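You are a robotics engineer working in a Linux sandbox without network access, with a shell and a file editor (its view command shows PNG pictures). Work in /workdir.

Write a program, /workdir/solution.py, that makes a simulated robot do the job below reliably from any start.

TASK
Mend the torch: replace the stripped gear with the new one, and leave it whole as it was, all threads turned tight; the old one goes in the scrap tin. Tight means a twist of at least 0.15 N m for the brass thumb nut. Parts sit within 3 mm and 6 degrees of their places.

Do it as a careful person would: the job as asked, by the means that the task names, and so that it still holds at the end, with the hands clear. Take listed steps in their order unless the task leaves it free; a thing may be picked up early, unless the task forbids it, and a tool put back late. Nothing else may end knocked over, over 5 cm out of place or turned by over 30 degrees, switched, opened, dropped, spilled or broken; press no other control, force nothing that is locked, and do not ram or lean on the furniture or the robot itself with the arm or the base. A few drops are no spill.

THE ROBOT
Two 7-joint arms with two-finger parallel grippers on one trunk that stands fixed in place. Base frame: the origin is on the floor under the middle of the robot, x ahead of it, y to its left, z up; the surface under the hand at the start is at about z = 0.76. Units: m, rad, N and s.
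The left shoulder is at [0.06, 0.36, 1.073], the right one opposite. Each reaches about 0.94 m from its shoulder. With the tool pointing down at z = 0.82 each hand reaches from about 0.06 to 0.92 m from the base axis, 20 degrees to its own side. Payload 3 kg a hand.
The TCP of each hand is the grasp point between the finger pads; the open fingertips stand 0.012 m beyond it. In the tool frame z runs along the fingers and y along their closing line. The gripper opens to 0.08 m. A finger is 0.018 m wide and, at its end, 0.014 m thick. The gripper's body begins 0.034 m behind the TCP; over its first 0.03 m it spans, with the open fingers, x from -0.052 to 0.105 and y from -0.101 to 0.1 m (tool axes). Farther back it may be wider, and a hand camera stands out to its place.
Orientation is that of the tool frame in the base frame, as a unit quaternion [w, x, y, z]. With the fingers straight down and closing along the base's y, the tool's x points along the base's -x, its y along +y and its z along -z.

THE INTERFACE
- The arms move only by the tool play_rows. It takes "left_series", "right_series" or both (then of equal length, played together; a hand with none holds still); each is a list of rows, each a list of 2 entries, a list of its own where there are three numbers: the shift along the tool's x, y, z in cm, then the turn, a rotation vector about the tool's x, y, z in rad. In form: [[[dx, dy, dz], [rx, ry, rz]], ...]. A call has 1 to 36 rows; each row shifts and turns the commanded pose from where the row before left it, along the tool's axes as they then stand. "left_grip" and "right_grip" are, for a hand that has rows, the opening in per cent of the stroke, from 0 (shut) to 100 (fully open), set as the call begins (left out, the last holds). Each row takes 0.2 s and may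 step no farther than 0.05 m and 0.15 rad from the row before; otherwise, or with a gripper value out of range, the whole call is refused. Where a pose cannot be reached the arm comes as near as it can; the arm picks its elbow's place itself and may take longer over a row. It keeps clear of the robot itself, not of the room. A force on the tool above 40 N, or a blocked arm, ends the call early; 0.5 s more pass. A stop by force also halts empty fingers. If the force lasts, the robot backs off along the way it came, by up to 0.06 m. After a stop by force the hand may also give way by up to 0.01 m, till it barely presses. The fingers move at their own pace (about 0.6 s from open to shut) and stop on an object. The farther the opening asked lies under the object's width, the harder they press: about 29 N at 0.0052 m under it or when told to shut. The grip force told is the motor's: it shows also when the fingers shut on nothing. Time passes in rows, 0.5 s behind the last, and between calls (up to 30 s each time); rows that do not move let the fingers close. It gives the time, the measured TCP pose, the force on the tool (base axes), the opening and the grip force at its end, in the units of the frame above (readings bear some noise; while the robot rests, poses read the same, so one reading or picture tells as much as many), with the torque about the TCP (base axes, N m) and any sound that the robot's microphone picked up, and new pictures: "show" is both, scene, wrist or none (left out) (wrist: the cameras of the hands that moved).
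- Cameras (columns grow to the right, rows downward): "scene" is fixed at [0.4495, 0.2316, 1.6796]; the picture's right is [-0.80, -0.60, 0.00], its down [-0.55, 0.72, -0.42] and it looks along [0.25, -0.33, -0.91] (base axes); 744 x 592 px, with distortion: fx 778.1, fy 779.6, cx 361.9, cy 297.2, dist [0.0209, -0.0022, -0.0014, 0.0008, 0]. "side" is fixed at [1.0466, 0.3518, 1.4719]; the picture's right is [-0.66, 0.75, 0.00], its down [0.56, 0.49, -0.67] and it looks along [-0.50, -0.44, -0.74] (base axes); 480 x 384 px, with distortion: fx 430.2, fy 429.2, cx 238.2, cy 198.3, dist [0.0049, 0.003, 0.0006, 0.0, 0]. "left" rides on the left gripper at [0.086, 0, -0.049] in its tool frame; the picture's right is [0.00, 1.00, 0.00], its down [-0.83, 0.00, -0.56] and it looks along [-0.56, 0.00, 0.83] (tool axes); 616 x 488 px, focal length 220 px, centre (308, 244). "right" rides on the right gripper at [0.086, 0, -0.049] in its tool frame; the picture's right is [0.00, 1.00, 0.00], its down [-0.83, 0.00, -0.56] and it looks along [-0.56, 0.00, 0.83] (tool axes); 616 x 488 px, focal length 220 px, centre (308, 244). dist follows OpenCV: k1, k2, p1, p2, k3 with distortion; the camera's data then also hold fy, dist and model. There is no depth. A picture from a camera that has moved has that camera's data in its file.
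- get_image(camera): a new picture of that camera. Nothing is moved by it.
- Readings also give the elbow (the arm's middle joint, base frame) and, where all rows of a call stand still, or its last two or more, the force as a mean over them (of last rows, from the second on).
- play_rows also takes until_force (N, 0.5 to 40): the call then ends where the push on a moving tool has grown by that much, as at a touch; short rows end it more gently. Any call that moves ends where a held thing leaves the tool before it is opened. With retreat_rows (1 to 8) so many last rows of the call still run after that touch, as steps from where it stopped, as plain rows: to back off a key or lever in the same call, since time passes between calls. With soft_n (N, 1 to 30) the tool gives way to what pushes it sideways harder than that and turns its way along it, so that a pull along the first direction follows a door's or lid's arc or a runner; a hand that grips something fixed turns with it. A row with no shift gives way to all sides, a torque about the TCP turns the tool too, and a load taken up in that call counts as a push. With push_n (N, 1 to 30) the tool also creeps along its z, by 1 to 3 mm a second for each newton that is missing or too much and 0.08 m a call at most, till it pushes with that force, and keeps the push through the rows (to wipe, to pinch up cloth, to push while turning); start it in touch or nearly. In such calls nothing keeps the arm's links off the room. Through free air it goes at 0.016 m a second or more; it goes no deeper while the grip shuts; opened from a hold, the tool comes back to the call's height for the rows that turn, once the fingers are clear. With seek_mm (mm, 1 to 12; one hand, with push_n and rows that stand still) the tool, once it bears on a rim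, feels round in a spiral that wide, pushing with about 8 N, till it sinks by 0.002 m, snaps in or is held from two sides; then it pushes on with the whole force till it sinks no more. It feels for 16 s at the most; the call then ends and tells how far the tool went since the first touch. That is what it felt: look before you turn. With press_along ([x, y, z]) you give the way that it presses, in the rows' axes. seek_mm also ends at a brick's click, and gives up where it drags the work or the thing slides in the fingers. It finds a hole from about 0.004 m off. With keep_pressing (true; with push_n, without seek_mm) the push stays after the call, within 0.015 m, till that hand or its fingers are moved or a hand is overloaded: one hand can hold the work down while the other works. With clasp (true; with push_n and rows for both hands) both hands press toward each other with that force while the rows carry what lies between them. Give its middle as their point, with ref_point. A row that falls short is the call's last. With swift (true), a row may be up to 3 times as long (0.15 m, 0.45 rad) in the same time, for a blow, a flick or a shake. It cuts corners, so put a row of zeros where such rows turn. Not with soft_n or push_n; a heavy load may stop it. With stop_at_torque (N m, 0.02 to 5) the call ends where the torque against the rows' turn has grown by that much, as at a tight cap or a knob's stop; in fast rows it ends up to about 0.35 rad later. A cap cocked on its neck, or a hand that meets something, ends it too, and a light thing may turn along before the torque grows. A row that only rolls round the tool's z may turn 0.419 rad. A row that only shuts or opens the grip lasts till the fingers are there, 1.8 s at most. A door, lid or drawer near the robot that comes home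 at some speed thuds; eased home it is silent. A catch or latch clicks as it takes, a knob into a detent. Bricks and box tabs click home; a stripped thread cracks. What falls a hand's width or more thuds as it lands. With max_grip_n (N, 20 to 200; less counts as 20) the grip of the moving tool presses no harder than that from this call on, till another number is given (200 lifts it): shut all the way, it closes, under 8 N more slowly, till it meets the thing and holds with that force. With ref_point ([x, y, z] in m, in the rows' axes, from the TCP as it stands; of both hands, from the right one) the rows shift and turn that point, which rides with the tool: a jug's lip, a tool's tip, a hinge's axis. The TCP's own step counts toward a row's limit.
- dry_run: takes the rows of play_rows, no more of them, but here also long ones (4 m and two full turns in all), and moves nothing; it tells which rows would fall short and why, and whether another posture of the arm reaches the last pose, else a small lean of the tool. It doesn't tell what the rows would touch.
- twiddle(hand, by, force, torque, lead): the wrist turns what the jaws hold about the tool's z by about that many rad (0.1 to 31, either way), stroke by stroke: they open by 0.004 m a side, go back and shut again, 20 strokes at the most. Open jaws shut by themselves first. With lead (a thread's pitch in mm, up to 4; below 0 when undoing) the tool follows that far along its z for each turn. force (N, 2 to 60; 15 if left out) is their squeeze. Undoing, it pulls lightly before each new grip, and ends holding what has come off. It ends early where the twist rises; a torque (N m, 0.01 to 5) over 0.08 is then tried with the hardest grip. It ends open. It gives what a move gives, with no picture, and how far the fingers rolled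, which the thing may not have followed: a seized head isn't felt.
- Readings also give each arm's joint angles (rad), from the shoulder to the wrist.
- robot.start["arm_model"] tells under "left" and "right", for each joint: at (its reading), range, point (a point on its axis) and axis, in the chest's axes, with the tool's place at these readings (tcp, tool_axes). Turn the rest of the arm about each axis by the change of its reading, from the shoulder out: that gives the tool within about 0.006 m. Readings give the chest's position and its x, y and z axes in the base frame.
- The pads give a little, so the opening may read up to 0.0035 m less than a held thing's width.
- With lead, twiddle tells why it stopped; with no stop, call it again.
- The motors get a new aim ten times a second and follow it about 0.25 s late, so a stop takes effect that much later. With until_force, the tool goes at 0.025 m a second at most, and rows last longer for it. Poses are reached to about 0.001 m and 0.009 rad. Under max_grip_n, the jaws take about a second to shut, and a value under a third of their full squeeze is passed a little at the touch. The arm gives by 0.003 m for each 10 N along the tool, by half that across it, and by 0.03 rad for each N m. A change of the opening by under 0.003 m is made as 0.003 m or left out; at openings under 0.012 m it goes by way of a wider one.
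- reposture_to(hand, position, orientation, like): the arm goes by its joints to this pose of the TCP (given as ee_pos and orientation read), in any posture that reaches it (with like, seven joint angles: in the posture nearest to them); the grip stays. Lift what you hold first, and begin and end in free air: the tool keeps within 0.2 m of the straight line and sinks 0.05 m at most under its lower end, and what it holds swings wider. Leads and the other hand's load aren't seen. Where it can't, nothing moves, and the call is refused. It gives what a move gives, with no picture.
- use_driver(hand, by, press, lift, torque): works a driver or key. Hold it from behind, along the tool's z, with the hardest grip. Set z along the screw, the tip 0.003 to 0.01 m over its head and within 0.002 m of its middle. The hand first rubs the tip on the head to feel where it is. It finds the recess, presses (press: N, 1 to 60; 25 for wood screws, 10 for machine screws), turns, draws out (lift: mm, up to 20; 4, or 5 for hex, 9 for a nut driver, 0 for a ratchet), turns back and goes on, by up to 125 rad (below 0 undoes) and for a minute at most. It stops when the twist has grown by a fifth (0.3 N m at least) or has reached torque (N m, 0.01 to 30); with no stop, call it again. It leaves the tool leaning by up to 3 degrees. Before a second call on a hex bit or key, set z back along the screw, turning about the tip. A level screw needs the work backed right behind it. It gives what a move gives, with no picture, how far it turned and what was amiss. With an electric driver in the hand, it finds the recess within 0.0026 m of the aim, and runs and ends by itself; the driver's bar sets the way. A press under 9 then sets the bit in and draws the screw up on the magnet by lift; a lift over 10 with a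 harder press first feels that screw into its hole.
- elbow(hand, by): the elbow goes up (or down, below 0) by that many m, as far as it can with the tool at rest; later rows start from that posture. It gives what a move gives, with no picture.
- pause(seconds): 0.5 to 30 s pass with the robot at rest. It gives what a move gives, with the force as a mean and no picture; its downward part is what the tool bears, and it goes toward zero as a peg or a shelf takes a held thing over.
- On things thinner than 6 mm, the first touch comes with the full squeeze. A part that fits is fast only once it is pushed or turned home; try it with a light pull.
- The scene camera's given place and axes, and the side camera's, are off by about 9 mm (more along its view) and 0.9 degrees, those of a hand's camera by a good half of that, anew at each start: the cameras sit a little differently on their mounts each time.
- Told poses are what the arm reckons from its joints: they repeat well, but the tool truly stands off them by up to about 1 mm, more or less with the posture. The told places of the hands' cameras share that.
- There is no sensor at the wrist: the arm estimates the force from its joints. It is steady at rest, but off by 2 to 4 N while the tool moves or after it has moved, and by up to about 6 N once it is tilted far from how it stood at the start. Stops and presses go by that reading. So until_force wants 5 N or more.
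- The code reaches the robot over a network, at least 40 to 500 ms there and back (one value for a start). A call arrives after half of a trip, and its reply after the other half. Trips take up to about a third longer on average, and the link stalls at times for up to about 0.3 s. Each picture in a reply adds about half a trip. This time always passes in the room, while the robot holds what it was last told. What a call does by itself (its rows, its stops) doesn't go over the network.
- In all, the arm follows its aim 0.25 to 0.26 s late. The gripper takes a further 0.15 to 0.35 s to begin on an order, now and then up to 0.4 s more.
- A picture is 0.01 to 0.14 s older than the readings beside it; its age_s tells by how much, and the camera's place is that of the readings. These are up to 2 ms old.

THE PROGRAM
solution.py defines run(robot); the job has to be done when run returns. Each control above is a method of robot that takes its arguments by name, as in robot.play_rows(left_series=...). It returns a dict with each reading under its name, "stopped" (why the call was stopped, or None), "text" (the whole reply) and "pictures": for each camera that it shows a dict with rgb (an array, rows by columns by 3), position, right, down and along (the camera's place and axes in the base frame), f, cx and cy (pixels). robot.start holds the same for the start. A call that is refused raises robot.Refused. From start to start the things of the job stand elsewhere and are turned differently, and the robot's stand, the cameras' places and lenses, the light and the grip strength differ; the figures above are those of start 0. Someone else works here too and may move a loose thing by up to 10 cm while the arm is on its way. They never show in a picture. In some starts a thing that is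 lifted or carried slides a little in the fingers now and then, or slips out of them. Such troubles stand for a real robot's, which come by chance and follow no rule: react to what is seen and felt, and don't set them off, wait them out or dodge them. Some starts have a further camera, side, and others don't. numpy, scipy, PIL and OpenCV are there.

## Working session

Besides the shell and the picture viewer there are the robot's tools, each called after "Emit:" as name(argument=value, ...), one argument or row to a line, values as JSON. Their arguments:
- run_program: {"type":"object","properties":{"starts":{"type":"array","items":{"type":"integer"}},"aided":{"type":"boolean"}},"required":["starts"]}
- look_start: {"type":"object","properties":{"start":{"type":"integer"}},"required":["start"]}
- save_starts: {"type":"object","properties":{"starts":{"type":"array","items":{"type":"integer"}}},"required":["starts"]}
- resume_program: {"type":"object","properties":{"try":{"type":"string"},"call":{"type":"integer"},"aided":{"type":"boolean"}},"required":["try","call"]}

Start 0 reads:
clock: 0.0
left_ee_pos: [0.5829, 0.26, 1.0566]
left_orientation: [0.0, 0.0, 1.0, 0.0]
left_ft_force: [0.0, 0.1, 0.0]
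left_ft_torque: [0.0, 0.0, 0.0]
left_grip_width: 0.08
left_grasp_force: 0.1
left_joint angles: [0.143, -0.03, 0.045, 2.143, 0.002, 1.028, 0.188]
left_elbow: [0.1319, 0.3459, 1.391]
right_ee_pos: [0.5738, -0.1793, 1.0964]
right_orientation: [0.0, -0.001, 1.0, 0.0]
right_ft_force: [-0.8, 0.1, 0.0]
right_ft_torque: [-0.02, -0.1, -0.01]
right_grip_width: 0.08
right_grasp_force: 0.0
right_joint angles: [0.262, -0.028, 0.075, 2.035, 0.002, 1.134, 0.335]
right_elbow: [0.1299, -0.3349, 1.3909]
chest position: [0.0002, 0.0001, 1.073]
chest axes: [[1.0, 0.0004, 0.0], [-0.0004, 1.0, 0.0], [0.0, 0.0, 1.0]]
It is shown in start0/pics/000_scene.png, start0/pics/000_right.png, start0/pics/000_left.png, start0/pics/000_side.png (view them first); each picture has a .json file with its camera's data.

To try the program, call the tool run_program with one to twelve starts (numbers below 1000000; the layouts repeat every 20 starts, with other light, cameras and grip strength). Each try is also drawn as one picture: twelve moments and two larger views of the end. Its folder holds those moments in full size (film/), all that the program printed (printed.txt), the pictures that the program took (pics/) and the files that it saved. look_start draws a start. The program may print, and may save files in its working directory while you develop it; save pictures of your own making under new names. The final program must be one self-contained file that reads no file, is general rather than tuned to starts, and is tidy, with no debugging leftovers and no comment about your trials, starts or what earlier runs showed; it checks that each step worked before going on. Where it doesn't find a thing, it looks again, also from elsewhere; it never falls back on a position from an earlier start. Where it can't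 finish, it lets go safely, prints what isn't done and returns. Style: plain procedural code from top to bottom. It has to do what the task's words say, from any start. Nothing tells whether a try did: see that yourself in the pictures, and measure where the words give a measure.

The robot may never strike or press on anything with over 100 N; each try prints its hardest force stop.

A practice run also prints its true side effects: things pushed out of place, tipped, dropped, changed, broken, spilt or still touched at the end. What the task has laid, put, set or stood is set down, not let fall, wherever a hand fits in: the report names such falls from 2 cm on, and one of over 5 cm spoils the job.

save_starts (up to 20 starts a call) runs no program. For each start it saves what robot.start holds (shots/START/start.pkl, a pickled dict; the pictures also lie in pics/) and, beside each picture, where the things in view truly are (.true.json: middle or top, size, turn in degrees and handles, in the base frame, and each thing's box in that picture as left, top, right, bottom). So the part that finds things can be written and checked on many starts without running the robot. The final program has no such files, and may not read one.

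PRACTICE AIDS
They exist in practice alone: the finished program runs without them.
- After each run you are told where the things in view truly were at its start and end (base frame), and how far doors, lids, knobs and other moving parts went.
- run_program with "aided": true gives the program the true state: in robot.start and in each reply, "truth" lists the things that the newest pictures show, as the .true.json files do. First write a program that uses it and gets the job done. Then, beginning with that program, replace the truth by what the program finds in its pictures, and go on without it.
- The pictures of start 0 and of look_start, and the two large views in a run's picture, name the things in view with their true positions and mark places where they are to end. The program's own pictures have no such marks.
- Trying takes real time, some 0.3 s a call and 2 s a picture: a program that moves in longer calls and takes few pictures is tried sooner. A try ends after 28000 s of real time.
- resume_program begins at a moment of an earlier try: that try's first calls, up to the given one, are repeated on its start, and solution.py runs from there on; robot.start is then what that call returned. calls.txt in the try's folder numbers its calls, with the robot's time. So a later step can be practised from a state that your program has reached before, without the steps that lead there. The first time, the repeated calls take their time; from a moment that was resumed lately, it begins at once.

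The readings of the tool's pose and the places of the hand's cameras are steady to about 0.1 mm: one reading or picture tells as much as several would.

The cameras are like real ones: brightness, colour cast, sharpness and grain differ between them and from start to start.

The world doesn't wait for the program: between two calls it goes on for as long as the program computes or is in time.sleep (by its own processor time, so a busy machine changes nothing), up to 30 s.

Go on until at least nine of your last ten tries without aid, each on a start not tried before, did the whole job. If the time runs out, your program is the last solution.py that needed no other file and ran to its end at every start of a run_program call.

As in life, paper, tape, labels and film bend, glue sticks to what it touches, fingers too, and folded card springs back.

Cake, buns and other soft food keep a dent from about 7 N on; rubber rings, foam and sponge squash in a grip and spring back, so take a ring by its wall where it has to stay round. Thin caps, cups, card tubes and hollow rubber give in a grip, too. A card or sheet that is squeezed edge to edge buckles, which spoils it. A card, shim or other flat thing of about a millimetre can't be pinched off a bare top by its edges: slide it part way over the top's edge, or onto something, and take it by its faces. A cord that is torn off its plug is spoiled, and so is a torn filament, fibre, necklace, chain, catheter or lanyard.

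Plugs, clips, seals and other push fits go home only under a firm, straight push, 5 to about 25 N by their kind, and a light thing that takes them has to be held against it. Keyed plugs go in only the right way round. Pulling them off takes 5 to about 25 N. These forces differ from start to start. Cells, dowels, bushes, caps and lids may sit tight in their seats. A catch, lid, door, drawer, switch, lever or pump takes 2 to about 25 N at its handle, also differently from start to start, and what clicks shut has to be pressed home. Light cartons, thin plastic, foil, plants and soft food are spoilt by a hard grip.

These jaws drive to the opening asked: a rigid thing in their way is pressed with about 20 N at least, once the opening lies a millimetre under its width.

```bash
cd /workdir; ls -laR . | head -50; cat start0/pics/*.json; nproc; free -g
```

```text
.:
total 16
drwxr-xr-x  4 agent agent 4096 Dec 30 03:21 .
drwxr-xr-x 22 root  root  4096 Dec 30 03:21 ..
drwxr-xr-x  2 agent agent 4096 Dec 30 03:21 pics
drwxr-xr-x  3 agent agent 4096 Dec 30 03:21 start0

./pics:
total 8
drwxr-xr-x 2 agent agent 4096 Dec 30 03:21 .
drwxr-xr-x 4 agent agent 4096 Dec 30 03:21 ..

./start0:
total 12
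drwxr-xr-x 3 agent agent 4096 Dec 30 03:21 .
drwxr-xr-x 4 agent agent 4096 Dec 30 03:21 ..
drwxr-xr-x 2 agent agent 4096 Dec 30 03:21 pics

./start0/pics:
total 1732
drwxr-xr-x 2 agent agent   4096 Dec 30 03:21 .
drwxr-xr-x 3 agent agent   4096 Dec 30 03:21 ..
-rw-r--r-- 1 agent agent    197 Jan  1  1970 000_left.json
-rw-r--r-- 1 agent agent 453547 Jan  1  1970 000_left.png
-rw-r--r-- 1 agent agent    198 Jan  1  1970 000_right.json
-rw-r--r-- 1 agent agent 420653 Jan  1  1970 000_right.png
-rw-r--r-- 1 agent agent    277 Jan  1  1970 000_scene.json
-rw-r--r-- 1 agent agent 601927 Jan  1  1970 000_scene.png
-rw-r--r-- 1 agent agent    270 Jan  1  1970 000_side.json
-rw-r--r-- 1 agent agent 269302 Jan  1  1970 000_side.png
{"position": [0.4971, 0.2593, 1.1053], "right": [-0.0002, 1.0, -0.0014], "down": [0.8274, 0.0009, 0.5616], "along": [0.5616, -0.0011, -0.8274], "f": 220.4, "cx": 308.0, "cy": 244.0, "age_s": 0.039}{"position": [0.4879, -0.1791, 1.1447], "right": [-0.0011, 1.0, -0.0011], "down": [0.8277, 0.0015, 0.5611], "along": [0.5611, -0.0003, -0.8277], "f": 220.4, "cx": 308.0, "cy": 244.0, "age_s": 0.029}{"position": [0.4495, 0.2316, 1.6796], "right": [-0.7964, -0.6048, 0.0], "down": [-0.5498, 0.724, -0.4165], "along": [0.2519, -0.3317, -0.9091], "f": 778.1, "cx": 361.9, "cy": 297.2, "fy": 779.6, "dist": [0.0209, -0.0022, -0.0014, 0.0008, 0], "model": "radial", "age_s": 0.029}{"position": [1.0466, 0.3518, 1.4719], "right": [-0.6626, 0.749, 0.0], "down": [0.5565, 0.4924, -0.6692], "along": [-0.5012, -0.4434, -0.7431], "f": 430.2, "cx": 238.2, "cy": 198.3, "fy": 429.2, "dist": [0.0049, 0.003, 0.0006, 0.0, 0], "model": "radial", "age_s": 0.034}2
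               total        used        free      shared  buff/cache   available
Mem:               3           0           3           0           0           3
Swap:              0           0           0
```

View /workdir/start0/pics/000_scene.png

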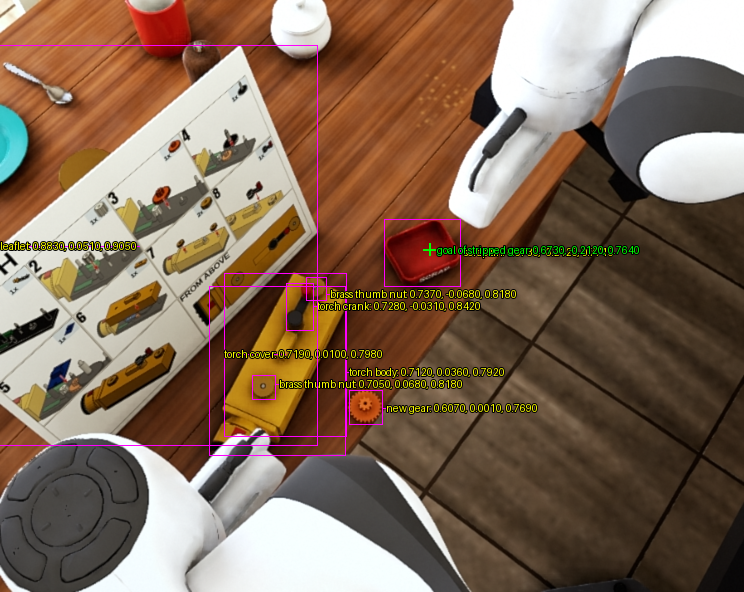

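View /workdir/start0/pics/000_right.png

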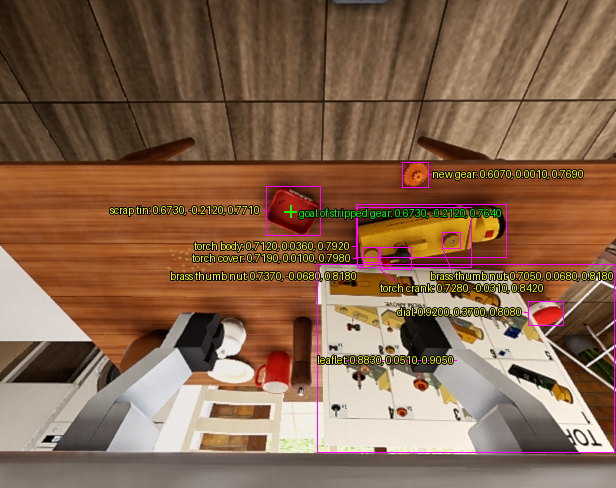

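View /workdir/start0/pics/000_left.png

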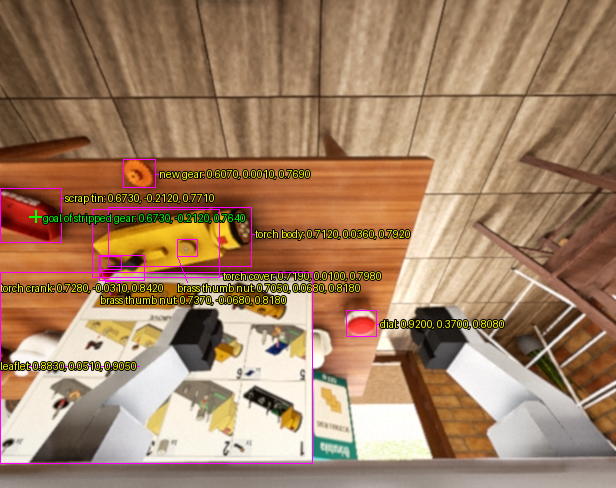

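View /workdir/start0/pics/000_side.png

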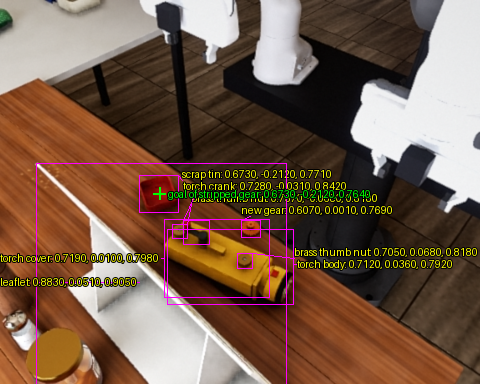

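Emit:
save_starts(
  starts=[0,1,2,3,4,5,6,7,8,9,10,11,12,13,14,15,16,17,18,19],
)

```text
shots/0: start.pkl, pics/000_scene.true.json, pics/000_right.true.json, pics/000_left.true.json, pics/000_side.true.json
shots/1: start.pkl, pics/000_scene.true.json, pics/000_right.true.json, pics/000_left.true.json, pics/000_side.true.json
shots/2: start.pkl, pics/000_scene.true.json, pics/000_right.true.json, pics/000_left.true.json, pics/000_side.true.json
shots/3: start.pkl, pics/000_scene.true.json, pics/000_right.true.json, pics/000_left.true.json, pics/000_side.true.json
shots/4: start.pkl, pics/000_scene.true.json, pics/000_right.true.json, pics/000_left.true.json, pics/000_side.true.json
shots/5: start.pkl, pics/000_scene.true.json, pics/000_right.true.json, pics/000_left.true.json, pics/000_side.true.json
shots/6: start.pkl, pics/000_scene.true.json, pics/000_right.true.json, pics/000_left.true.json, pics/000_side.true.json
shots/7: start.pkl, pics/000_scene.true.json, pics/000_right.true.json, pics/000_left.true.json, pics/000_side.true.json
shots/8: start.pkl, pics/000_scene.true.json, pics/000_right.true.json, pics/000_left.true.json, pics/000_side.true.json
shots/9: start.pkl, pics/000_scene.true.json, pics/000_right.true.json, pics/000_left.true.json, pics/000_side.true.json
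shots/10: start.pkl, pics/000_scene.true.json, pics/000_right.true.json, pics/000_left.true.json, pics/000_side.true.json
shots/11: start.pkl, pics/000_scene.true.json, pics/000_right.true.json, pics/000_left.true.json, pics/000_side.true.json
shots/12: start.pkl, pics/000_scene.true.json, pics/000_right.true.json, pics/000_left.true.json, pics/000_side.true.json
shots/13: start.pkl, pics/000_scene.true.json, pics/000_right.true.json, pics/000_left.true.json, pics/000_side.true.json
shots/14: start.pkl, pics/000_scene.true.json, pics/000_right.true.json, pics/000_left.true.json, pics/000_side.true.json
shots/15: start.pkl, pics/000_scene.true.json, pics/000_right.true.json, pics/000_left.true.json, pics/000_side.true.json
shots/16: start.pkl, pics/000_scene.true.json, pics/000_right.true.json, pics/000_left.true.json, pics/000_side.true.json
shots/17: start.pkl, pics/000_scene.true.json, pics/000_right.true.json, pics/000_left.true.json, pics/000_side.true.json
shots/18: start.pkl, pics/000_scene.true.json, pics/000_right.true.json, pics/000_left.true.json, pics/000_side.true.json
shots/19: start.pkl, pics/000_scene.true.json, pics/000_right.true.json, pics/000_left.true.json, pics/000_side.true.json
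```

```bash
cd /workdir; ls -R shots/0; cat shots/0/pics/000_scene.true.json; echo; python3 -c "
import pickle
s=pickle.load(open('shots/0/start.pkl','rb'))
for k,v in s.items():
    if k=='pictures':
        for c,p in v.items(): print(c,{a:(b.shape if a=='rgb' else b) for a,b in p.items()})
    else: print(k,repr(v))
"; python3 -V; pip list 2>/dev/null
```

```text
shots/0:
pics
start.pkl

shots/0/pics:
000_left.json
000_left.png
000_left.true.json
000_right.json
000_right.png
000_right.true.json
000_scene.json
000_scene.png
000_scene.true.json
000_side.json
000_side.png
000_side.true.json
{"time_s": 0.0, "things": [{"name": "torch body", "centre": [0.712, 0.036, 0.792], "size": [0.239, 0.072, 0.064], "yaw": -77.0, "tilt": 0, "foot_top_z": [0.76, 0.824], "box": [209, 286, 345, 455]}, {"name": "new gear", "centre": [0.607, 0.001, 0.769], "size": [0.036, 0.036, 0.018], "yaw": -3.0, "tilt": 0, "foot_top_z": [0.76, 0.778], "box": [349, 390, 382, 424]}, {"name": "torch cover", "centre": [0.719, 0.01, 0.798], "size": [0.185, 0.072, 0.052], "yaw": -77.0, "tilt": 0, "foot_top_z": [0.772, 0.824], "box": [224, 273, 346, 436]}, {"name": "brass thumb nut", "centre": [0.705, 0.068, 0.818], "size": [0.025, 0.024, 0.014], "yaw": -77.0, "tilt": 0, "foot_top_z": [0.811, 0.825], "box": [252, 375, 275, 399]}, {"name": "brass thumb nut", "centre": [0.737, -0.068, 0.818], "size": [0.025, 0.024, 0.014], "yaw": -77.0, "tilt": 0, "foot_top_z": [0.811, 0.825], "box": [306, 277, 326, 300]}, {"name": "torch crank", "centre": [0.728, -0.031, 0.842], "size": [0.051, 0.02, 0.032], "yaw": -77.0, "tilt": 0, "foot_top_z": [0.826, 0.858], "box": [286, 283, 313, 330]}, {"name": "scrap", "top": [0.673, -0.212, 0.764], "size": [0.079, 0.064], "yaw": -117.0}, {"name": "scrap tin", "centre": [0.673, -0.212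, 0.771], "size": [0.085, 0.07, 0.022], "yaw": -117.0, "tilt": 0, "foot_top_z": [0.76, 0.782], "box": [384, 219, 460, 286]}, {"name": "leaflet", "centre": [0.883, 0.051, 0.905], "size": [0.42, 0.136, 0.29], "yaw": -93.0, "tilt": 0, "foot_top_z": [0.76, 1.05], "box": [-24, 45, 317, 445]}, {"name": "dial", "centre": [0.92, 0.37, 0.808], "moves": "turns", "axis": [0.0, 0.0, -1.0], "pivot": [0.92, 0.37, 0.799], "now": 0.0, "shut_open": [0.0, 355.0]}]}
stopped None
text 'clock: 0.0\nleft_ee_pos: [0.5829, 0.26, 1.0566]\nleft_orientation: [0.0, 0.0, 1.0, 0.0]\nleft_ft_force: [0.0, 0.1, 0.0]\nleft_ft_torque: [0.0, 0.0, 0.0]\nleft_grip_width: 0.08\nleft_grasp_force: 0.1\nleft_joint angles: [0.143, -0.03, 0.045, 2.143, 0.002, 1.028, 0.188]\nleft_elbow: [0.1319, 0.3459, 1.391]\nright_ee_pos: [0.5738, -0.1793, 1.0964]\nright_orientation: [0.0, -0.001, 1.0, 0.0]\nright_ft_force: [-0.8, 0.1, 0.0]\nright_ft_torque: [-0.02, -0.1, -0.01]\nright_grip_width: 0.08\nright_grasp_force: 0.0\nright_joint angles: [0.262, -0.028, 0.075, 2.035, 0.002, 1.134, 0.335]\nright_elbow: [0.1299, -0.3349, 1.3909]\nchest position: [0.0002, 0.0001, 1.073]\nchest axes: [[1.0, 0.0004, 0.0], [-0.0004, 1.0, 0.0], [0.0, 0.0, 1.0]]'
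clock 0.0
left_ee_pos [0.5829, 0.26, 1.0566]
left_orientation [0.0, 0.0, 1.0, 0.0]
left_ft_force [0.0, 0.1, 0.0]
left_ft_torque [0.0, 0.0, 0.0]
left_grip_width 0.08
left_grasp_force 0.1
left_joint angles [0.143, -0.03, 0.045, 2.143, 0.002, 1.028, 0.188]
left_elbow [0.1319, 0.3459, 1.391]
right_ee_pos [0.5738, -0.1793, 1.0964]
right_orientation [0.0, -0.001, 1.0, 0.0]
right_ft_force [-0.8, 0.1, 0.0]
right_ft_torque [-0.02, -0.1, -0.01]
right_grip_width 0.08
right_grasp_force 0.0
right_joint angles [0.262, -0.028, 0.075, 2.035, 0.002, 1.134, 0.335]
right_elbow [0.1299, -0.3349, 1.3909]
chest position [0.0002, 0.0001, 1.073]
chest axes [[1.0, 0.0004, 0.0], [-0.0004, 1.0, 0.0], [0.0, 0.0, 1.0]]
scene {'position': array([0.4495, 0.2316, 1.6796]), 'right': array([-0.7964, -0.6048,  0.    ]), 'down': array([-0.5498,  0.724 , -0.4165]), 'along': array([ 0.2519, -0.3317, -0.9091]), 'f': 778.1, 'cx': 361.9, 'cy': 297.2, 'fy': 779.6, 'dist': array([ 0.0209, -0.0022, -0.0014,  0.0008,  0.    ]), 'model': 'radial', 'age_s': 0.029, 'rgb': (592, 744, 3)}
right {'position': array([ 0.4879, -0.1791,  1.1447]), 'right': array([-0.0011,  1.    , -0.0011]), 'down': array([0.8277, 0.0015, 0.5611]), 'along': array([ 5.611e-01, -3.000e-04, -8.277e-01]), 'f': 220.4, 'cx': 308.0, 'cy': 244.0, 'age_s': 0.029, 'rgb': (488, 616, 3)}
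left {'position': array([0.4971, 0.2593, 1.1053]), 'right': array([-2.0e-04,  1.0e+00, -1.4e-03]), 'down': array([0.8274, 0.0009, 0.5616]), 'along': array([ 0.5616, -0.0011, -0.8274]), 'f': 220.4, 'cx': 308.0, 'cy': 244.0, 'age_s': 0.039, 'rgb': (488, 616, 3)}
side {'position': array([1.0466, 0.3518, 1.4719]), 'right': array([-0.6626,  0.749 ,  0.    ]), 'down': array([ 0.5565,  0.4924, -0.6692]), 'along': array([-0.5012, -0.4434, -0.7431]), 'f': 430.2, 'cx': 238.2, 'cy': 198.3, 'fy': 429.2, 'dist': array([0.0049, 0.003 , 0.0006, 0.    , 0.    ]), 'model': 'radial', 'age_s': 0.034, 'rgb': (384, 480, 3)}
arm_model {'left': {'at': [0.14312, -0.02915, 0.04625, 2.14274, 0.00192, 1.02782, 0.18867], 'range': [[-2.86234, 2.86234], [-1.72788, 1.72788], [-2.86234, 2.86234], [0.10472, 3.03687], [-2.86234, 2.86234], [-0.57596, 3.12414], [-3.64774, 2.07694]], 'point': [[0.06, 0.36, 0.0], [0.06, 0.36, 0.0], [0.0509, 0.3613, 0.3159], [0.1319, 0.3458, 0.3183], [0.4967, 0.2761, 0.1906], [0.4967, 0.2761, 0.1906], [0.5832, 0.2596, 0.0836]], 'axis': [[0.0, 0.0, -1.0], [0.1426, 0.9898, 0.0], [0.0288, -0.0042, -0.9996], [0.1882, 0.9821, 0.0013], [-0.8411, 0.1605, 0.5165], [0.1872, 0.9823, -0.0002], [-0.0002, 0.0003, 1.0]], 'slides': [False, False, False, False, False, False, False], 'tcp': [0.5832, 0.2595, -0.0164], 'tool_axes': [[-1.0, -0.0003, -0.0002], [-0.0003, 1.0, -0.0003], [0.0002, -0.0003, -1.0]]}, 'right': {'at': [0.26232, -0.02758, 0.07487, 2.0354, 0.00227, 1.13394, 0.33475], 'range': [[-2.86234, 2.86234], [-1.72788, 1.72788], [-2.86234, 2.86234], [0.10472, 3.03687], [-2.86234, 2.86234], [-0.57596, 3.12414], [-3.64774, 2.07694]], 'point': [[0.06, -0.36, 0.0], [0.06, -0.36, 0.0], [0.0516, -0.3623, 0.3159], [0.1294, -0.335, 0.3181], [0.4908, -0.2085, 0.2303], [0.4908, -0.2085, 0.2303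], [0.5738, -0.1795, 0.1233]], 'axis': [[0.0, 0.0, 1.0], [-0.2592, 0.9658, 0.0], [-0.0266, -0.0071, 0.9996], [-0.3307, 0.9437, -0.0021], [0.8552, 0.2988, -0.4234], [-0.3298, 0.944, 0.0], [-0.0003, -0.0002, -1.0]], 'slides': [False, False, False, False, False, False, False], 'tcp': [0.5738, -0.1796, 0.0233], 'tool_axes': [[-1.0, -0.0013, 0.0003], [-0.0013, 1.0, -0.0002], [-0.0003, -0.0002, -1.0]]}}
Python 3.13.15
```

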